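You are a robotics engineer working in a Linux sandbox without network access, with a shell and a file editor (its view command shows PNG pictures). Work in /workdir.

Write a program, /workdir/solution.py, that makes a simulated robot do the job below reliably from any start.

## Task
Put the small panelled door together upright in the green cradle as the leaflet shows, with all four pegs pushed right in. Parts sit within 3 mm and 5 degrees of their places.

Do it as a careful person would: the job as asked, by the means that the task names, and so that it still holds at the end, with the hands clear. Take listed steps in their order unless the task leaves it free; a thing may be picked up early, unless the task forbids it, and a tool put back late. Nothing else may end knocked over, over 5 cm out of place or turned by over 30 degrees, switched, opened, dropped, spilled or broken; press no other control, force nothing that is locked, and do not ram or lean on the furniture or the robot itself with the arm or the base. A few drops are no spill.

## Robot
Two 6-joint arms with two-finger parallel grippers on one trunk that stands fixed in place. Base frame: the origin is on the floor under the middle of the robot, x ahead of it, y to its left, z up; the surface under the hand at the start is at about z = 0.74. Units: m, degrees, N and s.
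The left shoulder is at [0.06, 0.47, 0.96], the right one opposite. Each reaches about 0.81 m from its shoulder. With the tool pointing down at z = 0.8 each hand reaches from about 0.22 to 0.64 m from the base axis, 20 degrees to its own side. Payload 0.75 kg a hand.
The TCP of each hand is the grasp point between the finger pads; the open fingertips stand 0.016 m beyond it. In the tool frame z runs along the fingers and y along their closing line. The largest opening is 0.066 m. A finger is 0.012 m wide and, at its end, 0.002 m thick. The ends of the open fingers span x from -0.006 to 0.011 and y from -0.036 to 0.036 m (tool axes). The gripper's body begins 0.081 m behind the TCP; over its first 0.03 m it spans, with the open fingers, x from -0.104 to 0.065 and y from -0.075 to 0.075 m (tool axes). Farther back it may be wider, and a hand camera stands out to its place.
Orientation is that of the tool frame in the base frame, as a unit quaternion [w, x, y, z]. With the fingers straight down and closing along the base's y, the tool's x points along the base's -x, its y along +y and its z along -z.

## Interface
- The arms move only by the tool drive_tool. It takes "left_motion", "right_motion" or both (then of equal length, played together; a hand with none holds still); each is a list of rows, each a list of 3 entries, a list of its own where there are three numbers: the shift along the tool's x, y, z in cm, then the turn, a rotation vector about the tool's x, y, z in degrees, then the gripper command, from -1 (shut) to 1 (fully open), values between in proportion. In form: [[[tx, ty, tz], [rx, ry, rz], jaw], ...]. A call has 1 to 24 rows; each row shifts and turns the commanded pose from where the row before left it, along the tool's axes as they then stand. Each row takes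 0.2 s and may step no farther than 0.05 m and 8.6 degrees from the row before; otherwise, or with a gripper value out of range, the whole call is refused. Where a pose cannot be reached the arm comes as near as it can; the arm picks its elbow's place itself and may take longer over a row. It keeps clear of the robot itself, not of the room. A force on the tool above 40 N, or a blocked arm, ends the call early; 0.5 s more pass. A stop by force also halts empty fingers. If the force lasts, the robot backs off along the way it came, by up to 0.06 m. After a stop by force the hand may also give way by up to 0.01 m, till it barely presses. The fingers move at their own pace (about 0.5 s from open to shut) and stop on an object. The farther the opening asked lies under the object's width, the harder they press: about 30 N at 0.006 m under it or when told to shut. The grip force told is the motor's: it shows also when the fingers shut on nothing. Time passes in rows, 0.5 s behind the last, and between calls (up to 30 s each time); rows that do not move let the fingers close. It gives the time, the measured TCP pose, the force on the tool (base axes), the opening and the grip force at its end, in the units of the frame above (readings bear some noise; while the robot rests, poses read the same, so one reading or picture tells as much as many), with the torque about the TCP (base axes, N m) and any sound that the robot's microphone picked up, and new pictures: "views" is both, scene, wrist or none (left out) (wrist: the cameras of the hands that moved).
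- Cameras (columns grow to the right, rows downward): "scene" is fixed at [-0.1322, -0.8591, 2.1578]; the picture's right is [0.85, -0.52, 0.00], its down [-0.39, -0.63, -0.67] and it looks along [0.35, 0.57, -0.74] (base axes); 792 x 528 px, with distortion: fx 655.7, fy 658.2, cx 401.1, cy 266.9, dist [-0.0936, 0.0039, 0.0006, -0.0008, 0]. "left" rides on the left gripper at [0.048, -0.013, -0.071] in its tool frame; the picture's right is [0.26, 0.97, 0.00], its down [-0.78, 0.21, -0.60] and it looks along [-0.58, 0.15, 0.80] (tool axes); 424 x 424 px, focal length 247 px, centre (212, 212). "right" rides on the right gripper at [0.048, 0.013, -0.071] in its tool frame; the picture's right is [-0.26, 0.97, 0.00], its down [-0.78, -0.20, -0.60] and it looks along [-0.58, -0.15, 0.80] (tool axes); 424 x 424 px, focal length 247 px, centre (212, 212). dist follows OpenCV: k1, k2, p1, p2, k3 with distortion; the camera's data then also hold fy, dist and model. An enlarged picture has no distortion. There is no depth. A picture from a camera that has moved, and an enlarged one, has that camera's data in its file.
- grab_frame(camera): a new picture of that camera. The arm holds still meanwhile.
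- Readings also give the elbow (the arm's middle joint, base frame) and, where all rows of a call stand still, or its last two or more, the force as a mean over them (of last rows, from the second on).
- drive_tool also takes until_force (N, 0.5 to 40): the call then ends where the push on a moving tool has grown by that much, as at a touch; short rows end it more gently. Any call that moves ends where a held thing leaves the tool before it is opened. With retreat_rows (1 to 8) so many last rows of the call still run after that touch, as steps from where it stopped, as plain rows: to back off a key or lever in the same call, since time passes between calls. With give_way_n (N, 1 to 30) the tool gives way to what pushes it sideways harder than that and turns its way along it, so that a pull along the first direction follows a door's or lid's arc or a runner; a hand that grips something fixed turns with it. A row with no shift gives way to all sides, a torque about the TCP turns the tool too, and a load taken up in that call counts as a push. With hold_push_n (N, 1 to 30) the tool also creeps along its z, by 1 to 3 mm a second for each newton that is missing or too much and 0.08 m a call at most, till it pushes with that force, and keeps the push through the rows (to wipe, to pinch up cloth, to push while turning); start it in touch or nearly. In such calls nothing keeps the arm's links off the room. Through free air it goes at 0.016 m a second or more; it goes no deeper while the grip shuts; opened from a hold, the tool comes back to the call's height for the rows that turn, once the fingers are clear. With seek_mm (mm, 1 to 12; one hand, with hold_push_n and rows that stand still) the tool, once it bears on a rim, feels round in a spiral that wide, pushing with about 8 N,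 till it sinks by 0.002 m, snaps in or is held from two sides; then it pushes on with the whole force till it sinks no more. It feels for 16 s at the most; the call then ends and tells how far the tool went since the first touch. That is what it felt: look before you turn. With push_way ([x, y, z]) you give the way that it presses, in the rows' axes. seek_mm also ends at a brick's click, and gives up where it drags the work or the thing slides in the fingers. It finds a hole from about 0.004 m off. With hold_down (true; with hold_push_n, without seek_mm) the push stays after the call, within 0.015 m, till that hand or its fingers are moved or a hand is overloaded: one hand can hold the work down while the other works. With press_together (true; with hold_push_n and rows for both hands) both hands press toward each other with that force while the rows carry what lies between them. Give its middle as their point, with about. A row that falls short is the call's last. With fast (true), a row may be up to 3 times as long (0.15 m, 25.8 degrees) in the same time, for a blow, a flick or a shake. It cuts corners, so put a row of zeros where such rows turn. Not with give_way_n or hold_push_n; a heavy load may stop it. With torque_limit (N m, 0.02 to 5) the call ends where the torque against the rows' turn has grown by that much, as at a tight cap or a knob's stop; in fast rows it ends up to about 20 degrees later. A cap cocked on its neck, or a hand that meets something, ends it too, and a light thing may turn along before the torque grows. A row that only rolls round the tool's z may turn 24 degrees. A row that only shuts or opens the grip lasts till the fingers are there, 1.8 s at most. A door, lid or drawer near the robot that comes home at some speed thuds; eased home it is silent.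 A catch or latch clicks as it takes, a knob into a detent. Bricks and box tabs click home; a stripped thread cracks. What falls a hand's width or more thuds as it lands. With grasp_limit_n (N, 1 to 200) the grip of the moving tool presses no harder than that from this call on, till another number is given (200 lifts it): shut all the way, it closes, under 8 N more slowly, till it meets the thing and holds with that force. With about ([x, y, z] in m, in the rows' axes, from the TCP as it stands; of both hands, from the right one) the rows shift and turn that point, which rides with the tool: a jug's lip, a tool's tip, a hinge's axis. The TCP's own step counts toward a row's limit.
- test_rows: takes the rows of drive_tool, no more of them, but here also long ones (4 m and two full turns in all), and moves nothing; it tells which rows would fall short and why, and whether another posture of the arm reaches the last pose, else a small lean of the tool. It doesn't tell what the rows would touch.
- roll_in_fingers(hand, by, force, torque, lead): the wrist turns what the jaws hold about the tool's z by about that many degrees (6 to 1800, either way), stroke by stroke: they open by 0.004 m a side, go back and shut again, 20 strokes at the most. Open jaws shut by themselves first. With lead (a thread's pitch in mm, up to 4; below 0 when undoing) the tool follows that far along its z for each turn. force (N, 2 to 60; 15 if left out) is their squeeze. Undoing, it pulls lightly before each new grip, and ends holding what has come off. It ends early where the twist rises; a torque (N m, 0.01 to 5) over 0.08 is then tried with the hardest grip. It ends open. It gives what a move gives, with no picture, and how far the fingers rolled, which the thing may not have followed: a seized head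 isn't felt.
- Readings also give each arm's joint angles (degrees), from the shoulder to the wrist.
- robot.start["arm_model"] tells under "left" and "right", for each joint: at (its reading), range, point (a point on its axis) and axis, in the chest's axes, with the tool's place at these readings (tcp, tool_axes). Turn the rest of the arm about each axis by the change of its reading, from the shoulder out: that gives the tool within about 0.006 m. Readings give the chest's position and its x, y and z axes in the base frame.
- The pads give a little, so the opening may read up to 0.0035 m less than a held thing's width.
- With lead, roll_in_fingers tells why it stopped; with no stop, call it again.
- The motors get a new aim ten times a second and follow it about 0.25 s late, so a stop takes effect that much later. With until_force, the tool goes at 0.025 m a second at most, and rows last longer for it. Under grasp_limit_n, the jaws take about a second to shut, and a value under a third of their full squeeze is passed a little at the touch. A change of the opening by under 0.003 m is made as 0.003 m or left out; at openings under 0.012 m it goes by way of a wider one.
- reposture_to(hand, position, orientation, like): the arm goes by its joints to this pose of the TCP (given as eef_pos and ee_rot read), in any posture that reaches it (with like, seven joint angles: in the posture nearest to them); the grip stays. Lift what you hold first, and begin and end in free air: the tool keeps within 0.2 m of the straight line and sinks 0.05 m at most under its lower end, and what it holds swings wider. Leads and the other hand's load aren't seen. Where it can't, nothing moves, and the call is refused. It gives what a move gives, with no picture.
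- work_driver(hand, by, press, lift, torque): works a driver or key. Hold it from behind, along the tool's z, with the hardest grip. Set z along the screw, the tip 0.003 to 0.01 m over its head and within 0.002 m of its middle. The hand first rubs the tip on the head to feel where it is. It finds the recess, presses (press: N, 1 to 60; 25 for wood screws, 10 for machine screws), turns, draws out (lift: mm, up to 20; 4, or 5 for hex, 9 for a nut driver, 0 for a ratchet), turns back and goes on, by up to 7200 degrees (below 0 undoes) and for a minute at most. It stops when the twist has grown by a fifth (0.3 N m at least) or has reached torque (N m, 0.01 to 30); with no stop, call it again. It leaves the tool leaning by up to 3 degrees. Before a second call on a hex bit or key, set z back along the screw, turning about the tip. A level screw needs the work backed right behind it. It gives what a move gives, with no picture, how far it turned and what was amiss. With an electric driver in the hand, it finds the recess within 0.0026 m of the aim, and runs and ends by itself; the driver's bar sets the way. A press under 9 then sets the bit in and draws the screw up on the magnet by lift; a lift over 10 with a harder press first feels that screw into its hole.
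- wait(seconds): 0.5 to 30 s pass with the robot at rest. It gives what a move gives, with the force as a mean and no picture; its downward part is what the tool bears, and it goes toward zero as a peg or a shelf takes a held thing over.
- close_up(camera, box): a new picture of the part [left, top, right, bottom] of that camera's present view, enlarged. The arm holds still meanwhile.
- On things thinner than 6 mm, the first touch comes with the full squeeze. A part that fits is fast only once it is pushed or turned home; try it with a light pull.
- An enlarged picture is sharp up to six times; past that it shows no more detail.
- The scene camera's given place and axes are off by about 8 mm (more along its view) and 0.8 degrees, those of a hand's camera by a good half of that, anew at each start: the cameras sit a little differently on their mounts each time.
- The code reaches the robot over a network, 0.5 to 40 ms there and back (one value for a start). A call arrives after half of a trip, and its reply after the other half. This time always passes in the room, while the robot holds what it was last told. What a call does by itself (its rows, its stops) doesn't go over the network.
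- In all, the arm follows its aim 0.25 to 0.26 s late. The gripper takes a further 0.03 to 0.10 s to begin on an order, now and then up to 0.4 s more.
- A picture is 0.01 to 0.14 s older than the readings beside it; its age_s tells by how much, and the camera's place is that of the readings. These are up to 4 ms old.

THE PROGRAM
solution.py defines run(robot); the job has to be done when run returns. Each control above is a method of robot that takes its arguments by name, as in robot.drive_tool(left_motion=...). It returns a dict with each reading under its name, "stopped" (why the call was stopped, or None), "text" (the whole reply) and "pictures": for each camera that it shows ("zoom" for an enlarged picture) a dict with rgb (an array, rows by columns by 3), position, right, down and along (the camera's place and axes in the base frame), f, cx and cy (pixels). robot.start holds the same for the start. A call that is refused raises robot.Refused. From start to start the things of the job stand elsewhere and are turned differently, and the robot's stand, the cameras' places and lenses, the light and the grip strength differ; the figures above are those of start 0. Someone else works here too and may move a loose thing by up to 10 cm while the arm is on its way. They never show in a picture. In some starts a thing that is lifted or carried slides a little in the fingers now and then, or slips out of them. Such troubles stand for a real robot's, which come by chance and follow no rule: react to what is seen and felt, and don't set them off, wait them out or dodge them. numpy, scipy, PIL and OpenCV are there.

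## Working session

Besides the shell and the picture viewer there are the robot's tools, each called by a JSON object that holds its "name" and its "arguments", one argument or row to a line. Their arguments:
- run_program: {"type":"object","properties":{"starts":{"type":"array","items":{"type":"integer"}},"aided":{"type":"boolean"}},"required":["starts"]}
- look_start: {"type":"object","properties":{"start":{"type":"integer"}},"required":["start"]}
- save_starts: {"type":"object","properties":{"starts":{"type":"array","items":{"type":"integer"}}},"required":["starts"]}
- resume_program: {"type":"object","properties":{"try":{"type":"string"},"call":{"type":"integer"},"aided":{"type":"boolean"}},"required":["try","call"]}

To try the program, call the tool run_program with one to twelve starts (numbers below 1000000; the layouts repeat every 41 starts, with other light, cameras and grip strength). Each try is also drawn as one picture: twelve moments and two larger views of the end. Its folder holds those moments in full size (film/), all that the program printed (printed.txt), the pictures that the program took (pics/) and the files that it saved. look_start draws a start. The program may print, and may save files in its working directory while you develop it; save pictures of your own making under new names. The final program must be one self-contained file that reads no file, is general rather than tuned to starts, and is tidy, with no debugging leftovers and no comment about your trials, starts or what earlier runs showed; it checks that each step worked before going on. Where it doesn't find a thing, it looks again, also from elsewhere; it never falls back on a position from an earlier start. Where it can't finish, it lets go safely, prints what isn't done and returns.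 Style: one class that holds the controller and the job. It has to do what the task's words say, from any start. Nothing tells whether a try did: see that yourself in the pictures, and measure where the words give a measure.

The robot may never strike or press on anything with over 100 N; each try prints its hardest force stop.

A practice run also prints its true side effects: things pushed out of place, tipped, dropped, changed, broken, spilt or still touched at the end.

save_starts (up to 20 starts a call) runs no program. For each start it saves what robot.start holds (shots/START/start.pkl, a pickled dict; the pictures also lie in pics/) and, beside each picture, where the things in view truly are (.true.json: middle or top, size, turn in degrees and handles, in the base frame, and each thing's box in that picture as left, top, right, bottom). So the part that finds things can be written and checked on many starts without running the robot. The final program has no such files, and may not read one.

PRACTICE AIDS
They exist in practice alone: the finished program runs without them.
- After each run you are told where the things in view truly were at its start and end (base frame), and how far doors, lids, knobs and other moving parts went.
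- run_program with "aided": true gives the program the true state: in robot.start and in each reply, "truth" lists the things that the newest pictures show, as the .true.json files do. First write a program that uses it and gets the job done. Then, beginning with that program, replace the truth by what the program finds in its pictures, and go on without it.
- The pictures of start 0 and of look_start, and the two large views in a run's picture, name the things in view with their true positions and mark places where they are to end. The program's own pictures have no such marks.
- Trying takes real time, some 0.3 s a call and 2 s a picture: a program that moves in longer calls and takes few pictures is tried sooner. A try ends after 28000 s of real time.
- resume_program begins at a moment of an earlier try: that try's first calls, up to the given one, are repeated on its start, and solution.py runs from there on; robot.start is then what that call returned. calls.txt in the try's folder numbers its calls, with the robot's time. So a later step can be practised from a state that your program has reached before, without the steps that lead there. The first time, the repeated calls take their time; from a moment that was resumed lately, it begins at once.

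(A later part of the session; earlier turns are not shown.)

View /workdir/m.png

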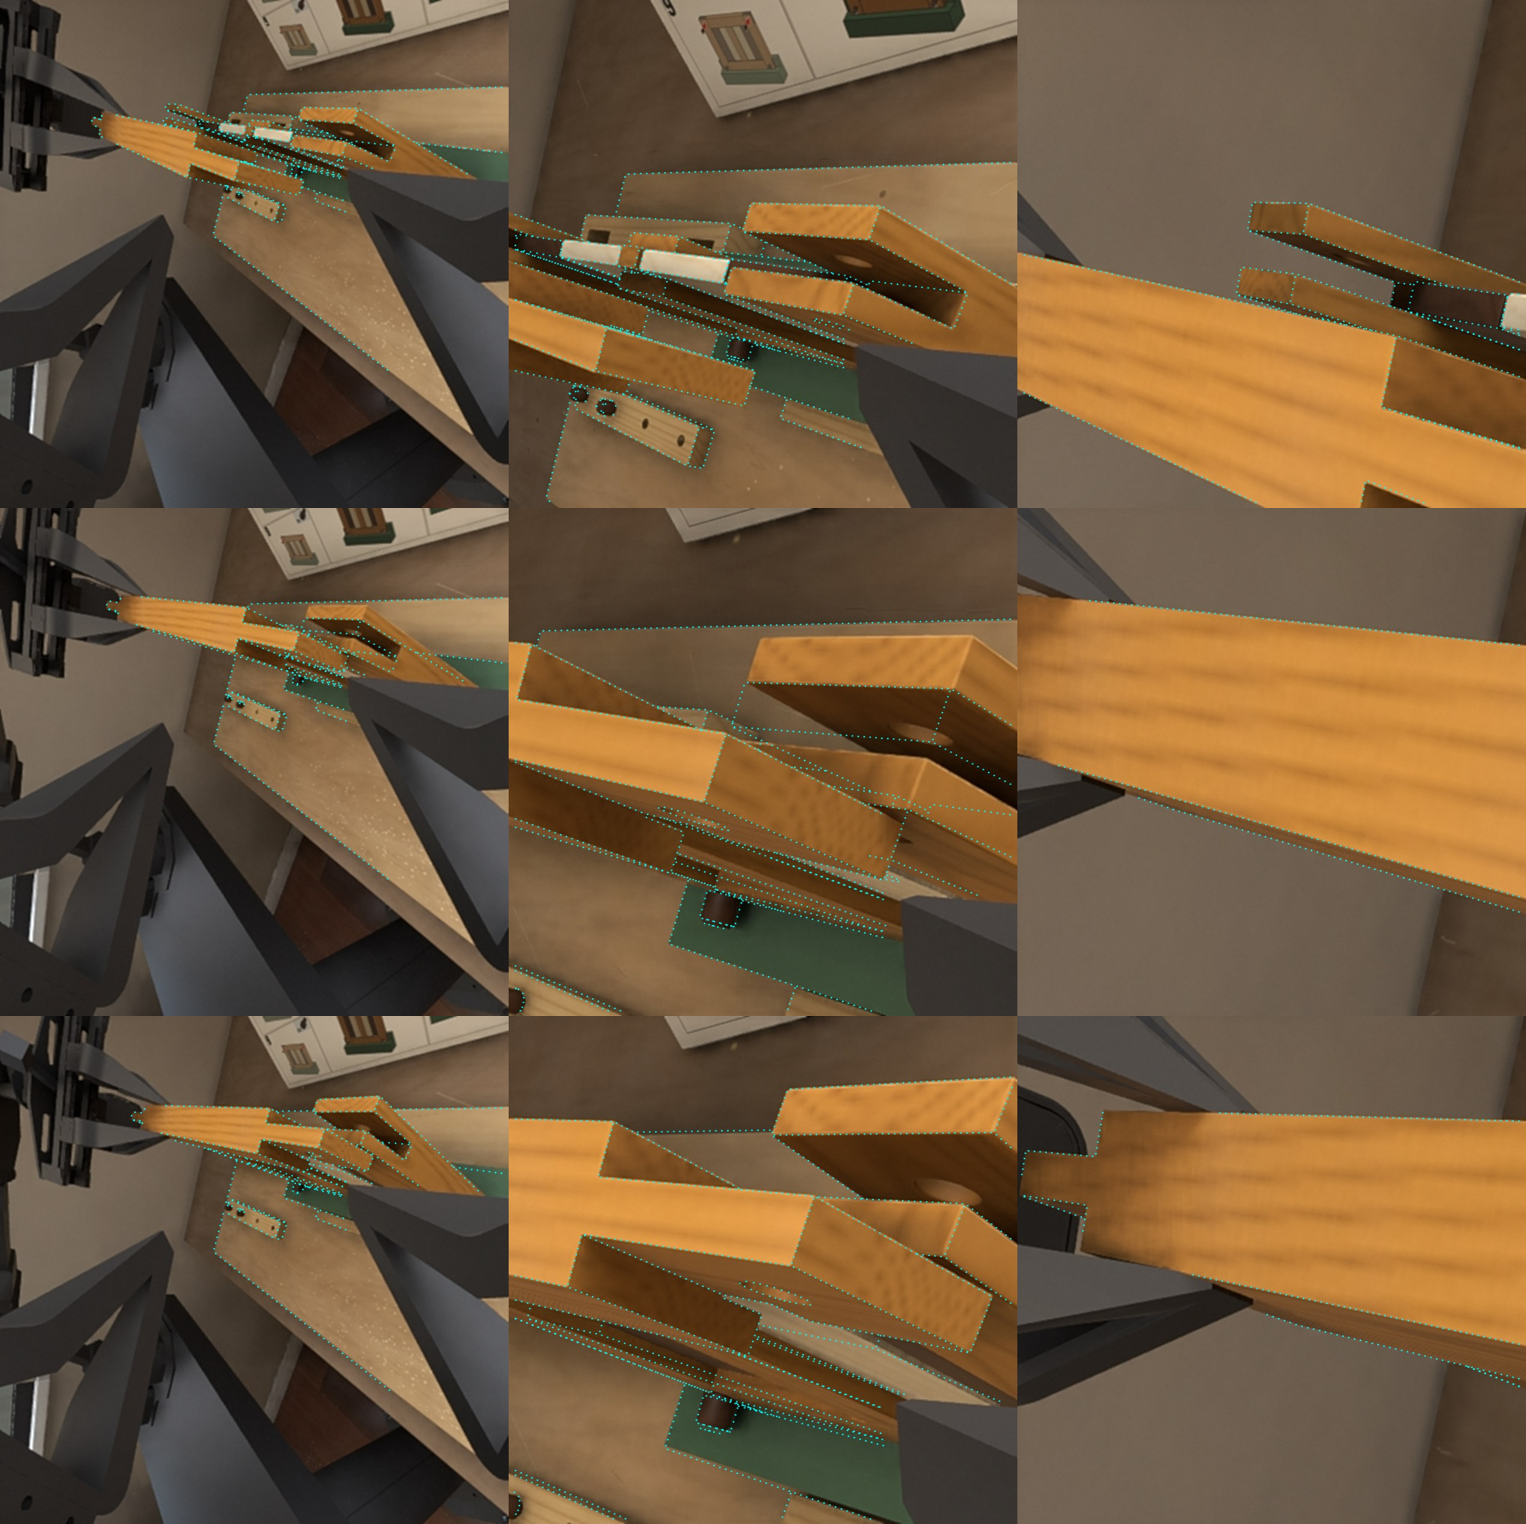

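```bash
cd /workdir/dev; python3 -c "
from PIL import Image
ims=[Image.open(f'../runs/033_start58/L{n:04d}.jpg').crop((0,0,848,848)) for n in (667,674,680,684,690,705)]
ims=[im.resize((560,560)) for im in ims]
o=Image.new('RGB',(560*3,560*2))
for k,i in enumerate(ims): o.paste(i,(560*(k%3),560*(k//3)))
o.save('/workdir/m.png')"; python3 scan.py ../runs/033_start57 ../runs/033_start59 ../runs/033_start60 | cut -c1-170 | grep -v "^  step [0-9] .* True"
```

```text
== ../runs/033_start57
    [590 t=1282 r=1025] SLIDE top rail -2.5
    cam? [592 t=1282 r=1029] look left True q=0.56 n=2 dt=1.3 cam [ 1.22  0.12  0.39 -0.   -0.02 -0.13] weak {'board0': 0.21, 'cradle1': 0.37, 'bottom rail2': 
    [616 t=1322 r=1078] look right True q=0.78 n=3 dt= | focus 0.94 [-0.    0.29  1.78 -5.28 -0.16 -0.19] sd [0.27 0.
    [625 t=1336 r=1100] look right True q=0.81 n=2 dt= | focus 0.93 [ 0.7   1.22  2.98 -7.93  0.01  0.04] sd [0.17 0.
      !! 628 drive_tool stopped in row 24 (left hand): the force on the tool passed its limit at 40 N (the readings are from after the stop); the commanded pose is now th
      !! 629 drive_tool stopped in row 9 (left hand): the force on the tool passed its limit at 40 N (the readings are from after the stop); the commanded pose is now the
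      !! 630 drive_tool stopped in row 6 (left hand): the force on the tool passed its limit at 40 N (the readings are from after the stop); the commanded pose is now the
      !! 634 drive_tool stopped in row 3 (left hand): the force on the tool passed its limit at 40 N (the readings are from after the stop); the commanded pose is now the
      !! 635 drive_tool stopped in row 10 (left hand): the force on the tool passed its limit at 40 N (the readings are from after the stop); the commanded pose is now th
    [638 t=1366 r=1145] look right False q=0.53 n=4 dt=3.1 cam [ 0.29 -0.2   0.01 -0.01 -0.01 -0.04] weak {}
      !! 639 drive_tool stopped in row 7 (left hand): the force on the tool passed its limit at 40 N (the readings are from after the stop); the commanded pose is now the
      !! 640 drive_tool stopped in row 7 (left hand): the force on the tool passed its limit at 40 N (the readings are from after the stop); the commanded pose is now the
      !! 641 drive_tool stopped in row 9 (left hand): the force on the tool passed its limit at 40 N (the readings are from after the stop); the commanded pose is now the
      !! 645 drive_tool stopped in row 9 (left hand): the force on the tool passed its limit at 40 N (the readings are from after the stop); the commanded pose is now the
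      !! 646 drive_tool stopped in row 7 (left hand): the force on the tool passed its limit at 40 N (the readings are from after the stop); the commanded pose is now the
    [651 t=1393 r=1188] look left False q=0.54 n=3 dt=1.9 cam [ 1.09  0.92 -0.26 -0.03 -0.28 -0.16] weak {'bottom rail2': 0.55, 'peg13': 0.55, 'peg14': 0.5}
      !! 652 drive_tool stopped in row 6 (left hand): the force on the tool passed its limit at 40 N (the readings are from after the stop); the commanded pose is now the
      !! 653 drive_tool stopped in row 7 (left hand): the force on the tool passed its limit at 40 N (the readings are from after the stop); the commanded pose is now the
      !! 654 drive_tool stopped in row 6 (left hand): the force on the tool passed its limit at 40 N (the readings are from after the stop); the commanded pose is now the
      !! 658 drive_tool stopped in row 6 (left hand): the force on the tool passed its limit at 40 N (the readings are from after the stop); the commanded pose is now the
      !! 659 drive_tool stopped in row 6 (left hand): the force on the tool passed its limit at 40 N (the readings are from after the stop); the commanded pose is now the
      !! 660 drive_tool stopped in row 10 (left hand): the force on the tool passed its limit at 40 N (the readings are from after the stop); the commanded pose is now th
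      !! 661 drive_tool stopped in row 9 (left hand): the force on the tool passed its limit at 40 N (the readings are from after the stop); the commanded pose is now the
    [661 t=1425 r=1207] SETBACK top rail 0 the top rail does not go into its joint | offset [-39.61  27.02  52.03   3.8    1.77   0.8 ]
    [668 t=1441 r=1219] look right True q=0.93 n=1 dt= | focus 0.96 [ 1.86 -3.41  0.84  4.59  1.53 -0.11] sd [0.61 1.
  step 10 t=1527 True hphphpssshpssshpssshphphpl ['[-0.47 -1.35  0.27]']
  step 11 t=1608 True hppl ['[-0.09  0.67 -0.73]']
    [800 t=1680 r=1415] look right True q=0.90 n=1 dt= | focus 0.85 [-3.21  0.75 -0.98 -0.12 -2.86  0.7 ] sd [0.29 0.
  step 12 t=1680 True hppl ['[-0.15  0.59 -0.01]']
    [814 t=1705 r=1432] look left True q=0.91 n=1 dt=0 | focus 0.79 [-2.03 -0.53 -0.9  -0.08 -3.89 -1.33] sd [0.2  0.
    [818 t=1711 r=1437] look right True q=0.86 n=1 dt= | focus 0.86 [-5.56 -0.04 -1.19  0.02 -6.1   1.27] sd [0.19 0.
    [818 t=1711 r=1437] REPAIR left upper peg [-0.32 -0.06  1.73 -0.69 -2.08 -0.  ]
  step 12 t=1760 True l ['[ 0.61  0.45 -0.24]']
    [843 t=1760 r=1476] REPAIR left lower peg [-0.75 -0.01  2.39 -1.08 -3.85  0.05]
    [848 t=1768 r=1482] look left True q=0.90 n=2 dt=1 | focus 0.73 [-0.51 -0.16 -0.82 -0.09 -3.6  -1.61] sd [0.2  0.
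    [872 t=1814 r=1522] REPAIR right lower peg [-1.18 -0.31  6.6   1.28 -6.27 -0.15]
    [876 t=1821 r=1527] look right True q=0.89 n=1 dt= | focus 0.79 [ 0.76 -0.22 -1.1  -0.05 -5.84  1.25] sd [0.19 0.
== ../runs/033_start59
    [153 t=347 r=294] look left True q=0.92 n=1 dt=1.6 | focus 0.94 [ 8.25  1.19 -7.28 -1.18 10.18  1.39] sd [0.16 0.
    [155 t=355 r=299] SETBACK right stile 0 the stile slid in the fingers | offset [28.16  1.83 58.93 -0.15  0.03 -0.07]
      !! 271 drive_tool stopped in row 6 (left hand): the held thing left the tool; the commanded pose is now the measured one ["left joints allow a turn about the tool's
    [271 t=610 r=483] SETBACK left lower peg 0 the peg slipped out of the fingers | offset [ 52.26 279.8  129.12  51.49  66.74   8.15]
    [273 t=615 r=485] FIND peg peg true [-160.  354.    7.] yaw -32.0 tilt 80 est-true [ 22.1   32.05 102.68] rot [ 28.87 -17.46  40.21]
    [291 t=691 r=588] look left True q=0.89 n=1 dt=1.0 | focus 0.91 [ 0.08  0.33 -0.44 -4.05 -3.96  0.49] sd [0.36 0.
    [295 t=703 r=596] FOUND peg true [-160.  354.    7.] yaw -32.0 tilt 80 est-true [ 0.04 -0.76 -0.33] rot [ 66.25  59.35 -79.37] [-158.13  368.7     3.96]
      !! 503 drive_tool None ["right hand out of reach, approached as far as the arm can: row 3 (row 3: the arm would meet the robot's body; short by 0.01 m and 4.0 degre
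    [503 t=1163 r=940] MOVE FAILED right (array([  45.14,    7.57,  141.87, -118.12,   51.64,  -29.44]),) [ 46.5   24.75 119.82  73.19  53.14  42.98]
    [503 t=1163 r=940] SETBACK right light panel 0 there is no way to the panel | offset [ -32.07 -284.47  -71.48    0.01   -0.21   -0.92]
    [657 t=1455 r=1184] look right True q=0.90 n=1 dt= | focus 0.95 [ 0.32  0.19 -3.64  4.87 -0.32 -0.02] sd [0.27 0.
    [660 t=1461 r=1190] SETBACK top rail 0 the top rail slid in the fingers | offset [-27.37   1.45  62.51   4.8    0.63  -0.3 ]
    cam? [709 t=1519 r=1267] look right True q=0.66 n=2 dt=2.1 cam [-0.08 -0.28  0.05 -0.05 -0.01 -0.05] weak {'stile4': 0.37, 'muntin6': 0.48}
  step 10 t=1519 True hphphpl ['[-0.48 -0.35 -0.8 ]']
      !! 720 drive_tool stopped in row 1 (left hand): the force on the tool passed its limit at 40 N (the readings are from after the stop); the commanded pose is now the
    [722 t=1550 r=1283] SETBACK right upper peg 0 the fingers missed the peg | offset [-216.09  392.     84.29    0.02   89.5     0.07]
  step 11 t=1615 True hppl ['[ 0.53  0.16 -0.13]']
    [758 t=1618 r=1338] REPAIR right lower peg [-1.17 -0.45  1.61  0.33 -0.89 -0.4 ]
  step 12 t=1698 True hppl ['[ 0.51 -0.23 -0.21]']
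== ../runs/033_start60
    [99 t=247 r=207] look right True q=0.94 n=1 dt=1.7 | focus 0.97 [-0.27  3.07 -3.48  3.27  1.51  0.63] sd [0.3  0.
    [438 t=1032 r=801] look left True q=0.90 n=1 dt=1. | focus 0.98 [-4.04  0.13 -3.07 -0.04  2.49  1.43] sd [0.9  2.
    [596 t=1300 r=1043] look right True q=0.83 n=2 dt= | focus 0.83 [ -0.24   1.37 -10.05   0.22   0.06   0.04] sd [0
    [603 t=1321 r=1057] SETBACK top rail 0 the top rail slid in the fingers | offset [-27.54   2.67  56.61   3.57   0.2    0.1 ]
    cam? [646 t=1381 r=1132] look left True q=0.62 n=1 dt=0.3 cam [ 0.31  0.08  0.29  0.08 -0.05 -0.03] weak {'stile4': 0.46}
  step 10 t=1397 True hphphpl ['[-0.36  0.24 -0.25]']
    [680 t=1445 r=1181] look right True q=0.87 n=1 dt= | focus 0.76 [-0.84 -4.1   2.21  0.14 -2.23 -4.18] sd [0.3  0.
    [707 t=1502 r=1246] SETBACK right upper peg 0 the peg sticks in its joint | offset [ 1.93 -3.98  3.64 -0.47 -0.56  0.03]
    cam? [710 t=1505 r=1251] look right True q=0.74 n=4 dt=2.8 cam [ 5.25 -0.19  2.3  -0.03 -1.12  0.05] weak {'cradle1': 0.47, 'panel7': 0.4, 'panel8': 0.39}
    [710 t=1505 r=1251] look right True q=0.74 n=4 dt= | focus 0.73 [-0.91  2.87 -1.8  14.61 -5.66  1.66] sd [0.37 0.
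    [716 t=1528 r=1265] look right False q=0.55 n=3 dt=1.4 cam [-1.95  0.84  0.65  0.01  0.23 -0.13] weak {'cradle1': 0.47, 'panel7': 0.4, 'panel8': 0.39}
    [716 t=1528 r=1265] SETBACK right upper peg 1 the peg is not in its place | offset [ 0.14 -1.04  4.52  0.15 -6.31  7.97]
    cam? [719 t=1532 r=1271] look right True q=0.83 n=3 dt=2.5 cam [-5.16 -2.75  2.11 -0.23  0.85  0.6 ] weak {'bottom rail2': 0.5}
    [719 t=1532 r=1271] look right True q=0.83 n=3 dt= | focus 0.71 [ 0.73 -0.16 -0.78  0.15 -4.95  0.38] sd [0.21 0.
    [722 t=1539 r=1277] look right False q=0.53 n=3 dt=1.3 cam [-1.49  0.81  1.1   0.03  0.25 -0.06] weak {'bottom rail2': 0.5}
    [722 t=1539 r=1277] SETBACK right upper peg 2 the peg is not in its place | offset [-0.78  0.01  3.78  0.26 -4.87  0.  ]
    [725 t=1543 r=1281] look right True q=0.70 n=2 dt= | focus 0.73 [-1.32 -1.14 -1.97  0.08 -6.28  1.8 ] sd [0.18 0.
    cam? [729 t=1551 r=1287] look right True q=0.62 n=2 dt=0.9 cam [-0.18 -0.22  0.58 -0.08  0.1   0.09] weak {'stile4': 0.5, 'peg12': 0.43}
    [729 t=1551 r=1287] SETBACK right upper peg 3 the peg is not in its place | offset [-0.8   0.8   3.32  1.84 -5.66  0.62]
    [732 t=1556 r=1291] look right True q=0.71 n=1 dt= | focus 0.79 [-0.4   0.04 -0.82  0.04 -5.62  0.5 ] sd [0.19 0.
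    [735 t=1561 r=1296] look right False q=0.50 n=3 dt=1.3 cam [-0.06 -0.2   0.57 -0.07  0.02  0.  ] weak {'bottom rail2': 0.34, 'top rail3': 0.3, 'panel7': 0.32, 'panel8
    [735 t=1561 r=1296] SETBACK right upper peg 4 the peg is not in its place | offset [-0.82  0.07  3.64  0.46 -5.5   0.  ]
    [735 t=1561 r=1296] STEP 11 False MB 477 offset [-0.82  0.07  3.64  0.46 -5.5   0.  ] peg true [  -9. -107.  228.] yaw -61.0 tilt 96 est-true [ 1.32  1.16 -1.6 ] rot 
  step 11 t=1561 False hppslll ['[ 1.32  1.16 -1.6 ]']
    [736 t=1564 r=1297] CHECK_ON {'right dark panel': np.int64(2)} False
    [745 t=1574 r=1308] REPAIR left lower peg [-0.51 -0.95  1.75  0.87 -1.35 -0.3 ]
    [752 t=1587 r=1318] look right True q=0.86 n=2 dt= | focus 0.68 [ 0.01 -1.46 -1.15  0.43 -4.54  0.82] sd [0.21 0.
    [771 t=1622 r=1353] look left True q=0.71 n=2 dt=1 | focus 0.76 [-4.77 -0.74 -0.6   0.17 -3.4  -1.94] sd [0.3  0.
  step 11 t=1622 True l ['[ 0.41 -1.01 -0.59]']
    [804 t=1689 r=1403] look right True q=0.78 n=3 dt= | focus 0.69 [-3.2   1.16 -0.85 -0.15 -3.17 -0.25] sd [0.33 0.
  step 12 t=1689 True hppl ['[-0.08  0.58 -0.66]']
```

View /workdir/m.png

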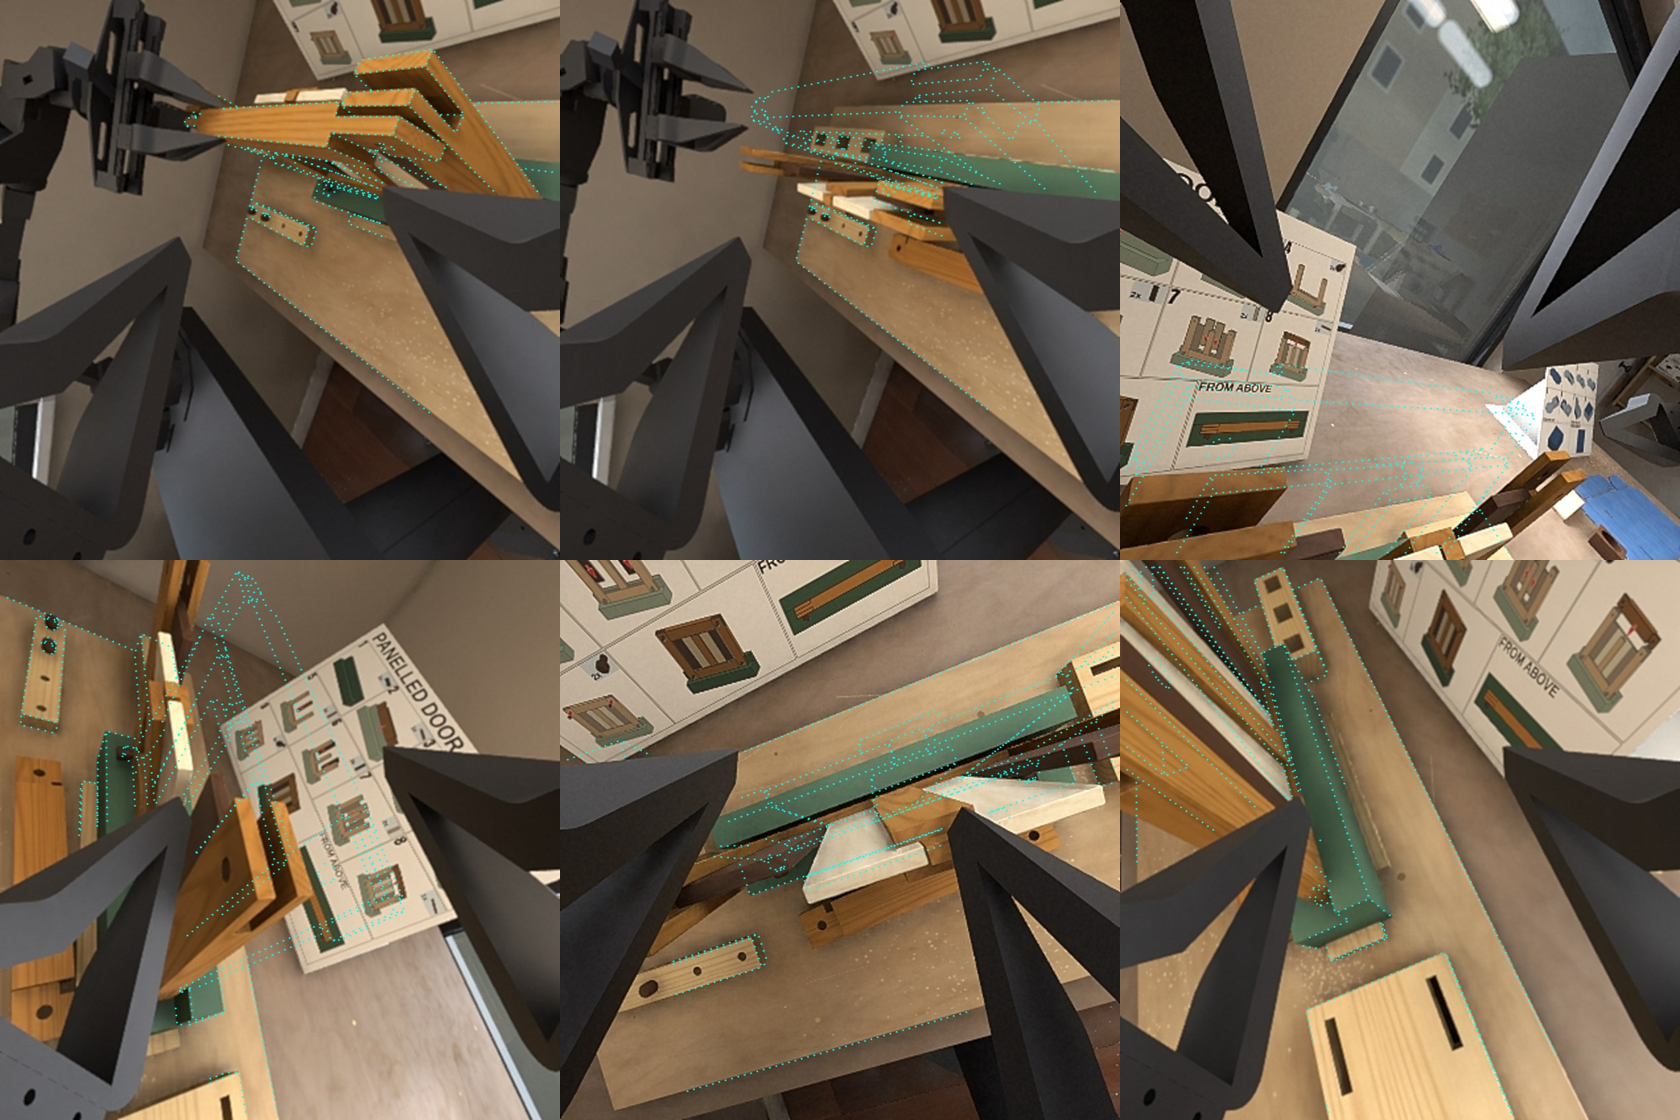

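```bash
cd /workdir/dev; grep -h "plan top rail\|take.*top rail" ../runs/033_start{56,57,59,60,82,83,92}/log.txt ../runs/029_start*/log.txt | cut -c1-170; awk '/STEP 9 True/{f=1} f{print} /SETBACK top rail 0/{exit}' ../runs/033_start57/log.txt | cut -c1-170 | head -64
```

```text
[545 t=1216 r=1015] plan top rail  cost 2.8 lift 0 dt=0.3 [('left', 20.0, array([ 0.,  0., 16.]), array([ 0.  , -0.61, -0.79]))] None
[557 t=1244 r=1029] take left top rail support 0.7837837837813195 opening 19.099999999999998 [-0.45  0.   -0.37  0.   -0.26  0.  ]
[560 t=1221 r=979] plan top rail  cost 3.4 lift 0 dt=0.3 [('left', 20.0, array([ 0., 15.,  9.]), array([ 0.  , -0.61, -0.79]))] None
[574 t=1253 r=996] take left top rail support 0.8319296960789755 opening 19.2 [-1.06 -0.    0.02 -0.   -0.31 -0.  ]
[661 t=1425 r=1207] plan top rail  cost 12.7 lift 0 dt=0.4 [('left', 20.0, array([ 1., 11.,  9.]), array([-0.03, -0.38, -0.92])), ('right', 36.0, array([ -5., -30.,  18.]
[674 t=1455 r=1228] take right top rail support 0.9569356300953903 opening 35.2 [-0.57  0.   -0.   -0.   -0.03 -0.  ]
[635 t=1404 r=1151] plan top rail  cost 5.5 lift 0 dt=0.2 [('left', 20.0, array([ 0., 30.,  9.]), array([ 0.  , -0.61, -0.79]))] None
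[648 t=1434 r=1165] take left top rail support 0.8703443429343983 opening 19.5 [ 0.46 -0.    0.08 -0.    0.19 -0.  ]
[660 t=1461 r=1190] plan top rail  cost 4.0 lift 0 dt=0.2 [('left', 20.0, array([ 0., 31., 11.]), array([ 0.01, -0.66, -0.75]))] None
[575 t=1248 r=1009] plan top rail  cost 4.6 lift 0 dt=0.3 [('left', 20.0, array([ 0., 30.,  9.]), array([ 0.  , -0.61, -0.79]))] None
[587 t=1279 r=1024] take left top rail support 0.8543046357586122 opening 19.3 [-0.03  0.   -0.16  0.   -0.18 -0.  ]
[603 t=1321 r=1058] plan top rail  cost 4.4 lift 0 dt=0.2 [('left', 20.0, array([ 0., 28., 19.]), array([ 0.02, -0.61, -0.79]))] None
[520 t=1162 r=934] plan top rail  cost 4.6 lift 0 dt=0.3 [('left', 20.0, array([ 0., 30.,  9.]), array([ 0.  , -0.61, -0.79]))] None
[531 t=1188 r=948] take left top rail support 0.9137664346445716 opening 19.2 [0.07 0.   0.18 0.   0.1  0.  ]
[565 t=1226 r=977] plan top rail  cost 4.5 lift 0 dt=0.4 [('left', 20.0, array([ 0., 30.,  9.]), array([ 0.  , -0.61, -0.79]))] None
[576 t=1252 r=990] take left top rail support 0.8269639065788152 opening 19.099999999999998 [-0.01 -0.    0.26  0.   -0.14 -0.  ]
[551 t=1230 r=955] plan top rail  cost 7.8 lift 0 dt=0.9 [('left', 20.0, array([ 0., 15., 27.]), array([ 0.  , -0.79, -0.61]))] None
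[560 t=1254 r=967] take left top rail support 0.8452902519144432 opening 19.400000000000002 [-0.29  0.   -0.4  -0.   -0.25 -0.  ]
[537 t=1139 r=769] plan top rail  cost 4.6 lift 0 dt=0.2 [('left', 20.0, array([ 0., 30.,  9.]), array([ 0.  , -0.61, -0.79]))] None
[547 t=1165 r=780] take left top rail support 0.8125218607876448 opening 19.400000000000002 [-0.66 -0.    0.46  0.   -0.1  -0.  ]
[655 t=1368 r=962] plan top rail  cost 4.5 lift 0 dt=0.2 [('left', 20.0, array([ 0., 30.,  9.]), array([ 0.  , -0.61, -0.79]))] None
[664 t=1392 r=972] take left top rail support 0.6710233592862318 opening 19.2 [ 0.02  0.    0.48  0.   -0.02 -0.  ]
[571 t=1214 r=851] plan top rail  cost 5.9 lift 0 dt=0.3 [('right', 20.0, array([  0., -30.,   9.]), array([ 0.  ,  0.61, -0.79]))] None
[582 t=1241 r=864] take right top rail support 0.948558067026701 opening 19.2 [ 0.37  0.    0.16  0.    0.13 -0.  ]
[587 t=1222 r=839] plan top rail  cost 4.7 lift 0 dt=0.2 [('left', 20.0, array([ 0., 30.,  9.]), array([ 0.  , -0.61, -0.79]))] None
[599 t=1252 r=852] take left top rail support 0.8221667854567997 opening 19.3 [-0.49 -0.    0.23  0.   -0.05  0.  ]
[571 t=1214 r=838] plan top rail  cost 4.6 lift 0 dt=0.2 [('left', 20.0, array([ 0., 30.,  9.]), array([ 0.  , -0.61, -0.79]))] None
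[581 t=1240 r=849] take left top rail support 0.6630221474609951 opening 19.2 [-0.14  0.    0.54  0.   -0.13 -0.  ]
[545 t=1154 r=791] plan top rail  cost 2.9 lift 0 dt=0.3 [('left', 20.0, array([0., 0., 9.]), array([ 0.  , -0.61, -0.79]))] None
[554 t=1176 r=803] take left top rail support 0.8209302325554123 opening 19.5 [ 0.07  0.    0.06  0.   -0.02 -0.  ]
[554 t=1150 r=806] plan top rail  cost 6.5 lift 0 dt=0.2 [('left', 20.0, array([ 0., 45.,  9.]), array([ 0.  , -0.61, -0.79]))] None
[565 t=1176 r=818] take left top rail support 0.971962616819677 opening 19.2 [-0.    0.   -0.04 -0.   -0.02 -0.  ]
[559 t=1218 r=978] STEP 9 True MB 436 offset [-0.23 -0.92 -0.06  0.02 -0.04  0.19] panel true [  1.  28. 145.] yaw -90.0 tilt 90 est-true [-0.64  0.64 -0.61] rot [ 0.02 -
[560 t=1221 r=979] CHECKPOINT 9
[560 t=1221 r=979] plan top rail  cost 3.4 lift 0 dt=0.3 [('left', 20.0, array([ 0., 15.,  9.]), array([ 0.  , -0.61, -0.79]))] None
[566 t=1236 r=987] look left True q=0.87 n=1 dt=0.3 cam [-0.16  0.69 -0.12 -0.09  0.09 -0.03] weak {} 
        focus 0.83 [-0.01 -0.01 -0.   -0.   -0.   -0.  ] sd [0.04 0.05 0.04 0.02 0.03 0.02]
[574 t=1253 r=996] take left top rail support 0.8319296960789755 opening 19.2 [-1.06 -0.    0.02 -0.   -0.31 -0.  ]
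[583 t=1272 r=1012] look right True q=0.87 n=1 dt=1.8 cam [ 0.21 -0.02  0.08 -0.02  0.02 -0.03] weak {} 
        focus 1.0 [ 0.32 -0.1   0.31 -0.35  0.12  0.36] sd [0.27 0.24 0.16 0.07 0.09 0.06]
[585 t=1272 r=1015] look left True q=0.87 n=1 dt=0.4 cam [-0.26  0.7   0.1   0.07  0.04 -0.2 ] weak {}
[590 t=1282 r=1025] SLIDE top rail -2.5
[590 t=1282 r=1025] look right True q=0.80 n=3 dt=2.6 cam [ 0.25  0.34  0.27  0.04 -0.03  0.03] weak {} 
        focus 0.65 [-1.69  1.2   0.11  0.12 -0.26  0.4 ] sd [0.18 0.27 0.25 0.09 0.11 0.06]
[592 t=1282 r=1029] look left True q=0.56 n=2 dt=1.3 cam [ 1.22  0.12  0.39 -0.   -0.02 -0.13] weak {'board0': 0.21, 'cradle1': 0.37, 'bottom rail2': 0.3, 'muntin6': 0.51
[595 t=1292 r=1035]     hover [ 0.18 -1.61 -3.27  0.25  0.1  -0.21] F [ 9.6 -6.8  1.6] w 19.2
[596 t=1294 r=1037]     press [ 1.1  -2.12 -3.16  0.09  0.02 -0.09] F [10.7 -7.3  1.2] w 19.2
[604 t=1310 r=1055]     shifted [ 0.37  0.37  0.23  0.06 -0.2   0.16] F [ 0.5 -1.4 -0.5] w 19.2
[607 t=1310 r=1059] look right True q=0.85 n=2 dt=2.3 cam [-0.2  -0.02  0.02  0.01  0.05 -0.02] weak {'stile5': 0.55} 
        focus 0.94 [ 0.32  0.01 -1.07  0.04  0.03  0.  ] sd [0.21 0.21 0.16 0.06 0.07 0.04]
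[609 t=1310 r=1064] look left True q=0.82 n=2 dt=1.3 cam [ 0.56  0.38  0.59 -0.01  0.   -0.34] weak {'muntin6': 0.42}
[611 t=1318 r=1070]     hover [ 0.16 -0.13  1.2  -0.28  0.   -0.08] F [-4.6  3.  -3.4] w 19.2
[612 t=1320 r=1072]     press [ 0.64 -0.92 -0.08 -0.73 -0.32 -0.09] F [ 7.1 -3.9  1.9] w 19.2
[616 t=1322 r=1078] look right True q=0.78 n=3 dt=2.6 cam [ 0.39  0.35  0.09  0.05 -0.01  0.02] weak {'stile4': 0.31, 'panel10': 0.4} 
        focus 0.94 [-0.    0.29  1.78 -5.28 -0.16 -0.19] sd [0.27 0.27 0.17 0.04 0.1  0.04]
[618 t=1322 r=1083] look left True q=0.76 n=1 dt=0.3 cam [ 0.1   0.85  0.82 -0.07 -0.07 -0.22] weak {'stile4': 0.39}
[622 t=1336 r=1097]     level [ 0.85 -2.48  8.3  -0.81 -0.65  0.43] F [ 8.3 -5.3  7. ] w 19.2
[625 t=1336 r=1100] look right True q=0.81 n=2 dt=1.9 cam [ 1.59  0.19  0.27  0.01 -0.17  0.08] weak {'muntin6': 0.36, 'peg14': 0.5} 
        focus 0.93 [ 0.7   1.22  2.98 -7.93  0.01  0.04] sd [0.17 0.24 0.12 0.03 0.09 0.04]
[627 t=1336 r=1103] look left True q=0.90 n=1 dt=0.3 cam [-0.68  0.57  0.2  -0.16  0.16 -0.11] weak {}
  !! 628 drive_tool stopped in row 24 (left hand): the force on the tool passed its limit at 40 N (the readings are from after the stop); the commanded pose is now the me
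  !! 629 drive_tool stopped in row 9 (left hand): the force on the tool passed its limit at 40 N (the readings are from after the stop); the commanded pose is now the mea
[629 t=1347 r=1113]     hover [-4.06  3.15  8.36 -0.31 -0.13  0.36] F [10.2 -5.9  1. ] w 19.4
  !! 630 drive_tool stopped in row 6 (left hand): the force on the tool passed its limit at 40 N (the readings are from after the stop); the commanded pose is now the mea
[630 t=1348 r=1116]     press [-7.59  3.72 17.49 -0.9  -0.4  -0.22] F [ 9.5 -7.3  0.5] w 19.2
[631 t=1353 r=1123]     sweep [-7.    4.25 37.9  -1.8  -2.2  -0.45] F [-7.2  6.  -2.7] w 19.2
[632 t=1358 r=1128]     sweep [-6.85  3.55 23.66 -1.23 -0.87 -0.04] F [ 9.8 -6.1  1.3] w 19.2
[633 t=1362 r=1134]     sweep [-5.07  3.74 23.97 -1.17 -1.21  0.24] F [ 9.5 -7.6  2.4] w 19.2
  !! 634 drive_tool stopped in row 3 (left hand): the force on the tool passed its limit at 40 N (the readings are from after the stop); the commanded pose is now the mea
  !! 635 drive_tool stopped in row 10 (left hand): the force on the tool passed its limit at 40 N (the readings are from after the stop); the commanded pose is now the me
[638 t=1366 r=1145] look right False q=0.53 n=4 dt=3.1 cam [ 0.29 -0.2   0.01 -0.01 -0.01 -0.04] weak {} 
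        focus 0.96 [0. 0. 0. 0. 0. 0.] sd [0.38 0.42 0.37 0.1  0.12 0.1 ]
  !! 639 drive_tool stopped in row 7 (left hand): the force on the tool passed its limit at 40 N (the readings are from after the stop); the commanded pose is now the mea
  !! 640 drive_tool stopped in row 7 (left hand): the force on the tool passed its limit at 40 N (the readings are from after the stop); the commanded pose is now the mea
[640 t=1373 r=1152]     hover [-19.84  11.08  28.73   0.28   2.05   0.15] F [ 9.5 -6.6  1.3] w 19.2
  !! 641 drive_tool stopped in row 9 (left hand): the force on the tool passed its limit at 40 N (the readings are from after the stop); the commanded pose is now the mea
[641 t=1376 r=1154]     press [-21.03  10.57  20.57   1.18   2.69  -0.23] F [ 0.7  0.  -3. ] w 19.2
[642 t=1380 r=1159]     sweep [-17.1    8.55  28.65   0.14   0.73  -0.46] F [ 8.9 -6.9  3.9] w 19.2
[643 t=1385 r=1165]     sweep [-18.85   9.58  31.17  -0.01   0.66  -0.75] F [ 0.3 -1.  -2.8] w 19.2
[644 t=1389 r=1171]     sweep [-16.64   9.8   28.16   0.26   0.97  -0.06] F [ 8.5 -5.9  3.6] w 19.2
  !! 645 drive_tool stopped in row 9 (left hand): the force on the tool passed its limit at 40 N (the readings are from after the stop); the commanded pose is now the mea
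  !! 646 drive_tool stopped in row 7 (left hand): the force on the tool passed its limit at 40 N (the readings are from after the stop); the commanded pose is now the mea
[649 t=1393 r=1183] look right True q=0.75 n=2 dt=2.3 cam [ 0.53  0.2   0.38  0.02 -0.02 -0.01] weak {'bottom rail2': 0.55, 'peg13': 0.55, 'peg14': 0.5} 
        focus 0.55 [-1.4   2.29  0.18 -1.14 -2.1  -0.31] sd [0.25 0.35 0.17 0.06 0.11 0.04]
[651 t=1393 r=1188] look left False q=0.54 n=3 dt=1.9 cam [ 1.09  0.92 -0.26 -0.03 -0.28 -0.16] weak {'bottom rail2': 0.55, 'peg13': 0.55, 'peg14': 0.5}
  !! 652 drive_tool stopped in row 6 (left hand): the force on the tool passed its limit at 40 N (the readings are from after the stop); the commanded pose is now the mea
  !! 653 drive_tool stopped in row 7 (left hand): the force on the tool passed its limit at 40 N (the readings are from after the stop); the commanded pose is now the mea
[653 t=1401 r=1192]     hover [-22.78  18.62  10.01   2.03   2.4    0.42] F [-5.6  4.1 -7.1] w 19.2
  !! 654 drive_tool stopped in row 6 (left hand): the force on the tool passed its limit at 40 N (the readings are from after the stop); the commanded pose is now the mea
[654 t=1403 r=1193]     press [-24.91  19.08  24.04   1.12   1.62   0.3 ] F [ 9.1 -6.7  2.5] w 19.2
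[655 t=1408 r=1196]     sweep [-22.79  18.57  27.34   0.83   0.89   0.56] F [ 9.8 -8.   2.1] w 19.2
[656 t=1412 r=1199]     sweep [-25.41  19.84  31.14   0.86   0.98   0.23] F [ 7.2 -4.4  0.4] w 19.2
[657 t=1417 r=1201]     sweep [-25.2   20.54  34.48   0.8    0.35  -0.27] F [-4.9  2.9 -3.8] w 19.2
  !! 658 drive_tool stopped in row 6 (left hand): the force on the tool passed its limit at 40 N (the readings are from after the stop); the commanded pose is now the mea
  !! 659 drive_tool stopped in row 6 (left hand): the force on the tool passed its limit at 40 N (the readings are from after the stop); the commanded pose is now the mea
  !! 660 drive_tool stopped in row 10 (left hand): the force on the tool passed its limit at 40 N (the readings are from after the stop); the commanded pose is now the me
```

```bash
cd /workdir/dev; python3 -c "
from PIL import Image
ims=[Image.open(f'../runs/033_start57/L{n:04d}.jpg') for n in (590,607,616,625)]
ims=[im.resize((im.width*55//100,im.height*55//100)) for im in ims]
W=max(i.width for i in ims); o=Image.new('RGB',(W,sum(i.height for i in ims))); y=0
for i in ims: o.paste(i,(0,y)); y+=i.height
o.save('/workdir/m.png'); print(o.size)"; grep -m3 '!!' ../runs/033_start57/log.txt | cut -c1-500
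```

```text
(1399, 1864)
  !! 628 drive_tool stopped in row 24 (left hand): the force on the tool passed its limit at 40 N (the readings are from after the stop); the commanded pose is now the measured one ["left joints allow a turn about the tool's z of: [300.0, -50.0]", 'stops so far: 1, the hardest at 40 N', 'stopped in row 24 (left hand): the force on the tool passed its limit at 40 N (the readings are from after the stop); the commanded pose is now the measured one']
  !! 629 drive_tool stopped in row 9 (left hand): the force on the tool passed its limit at 40 N (the readings are from after the stop); the commanded pose is now the measured one ["left joints allow a turn about the tool's z of: [300.0, -50.0]", 'stops so far: 2, the hardest at 40 N', 'stopped in row 9 (left hand): the force on the tool passed its limit at 40 N (the readings are from after the stop); the commanded pose is now the measured one']
  !! 630 drive_tool stopped in row 6 (left hand): the force on the tool passed its limit at 40 N (the readings are from after the stop); the commanded pose is now the measured one ["left joints allow a turn about the tool's z of: [300.0, -50.0]", 'stops so far: 3, the hardest at 40 N', 'stopped in row 6 (left hand): the force on the tool passed its limit at 40 N (the readings are from after the stop); the commanded pose is now the measured one']
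```

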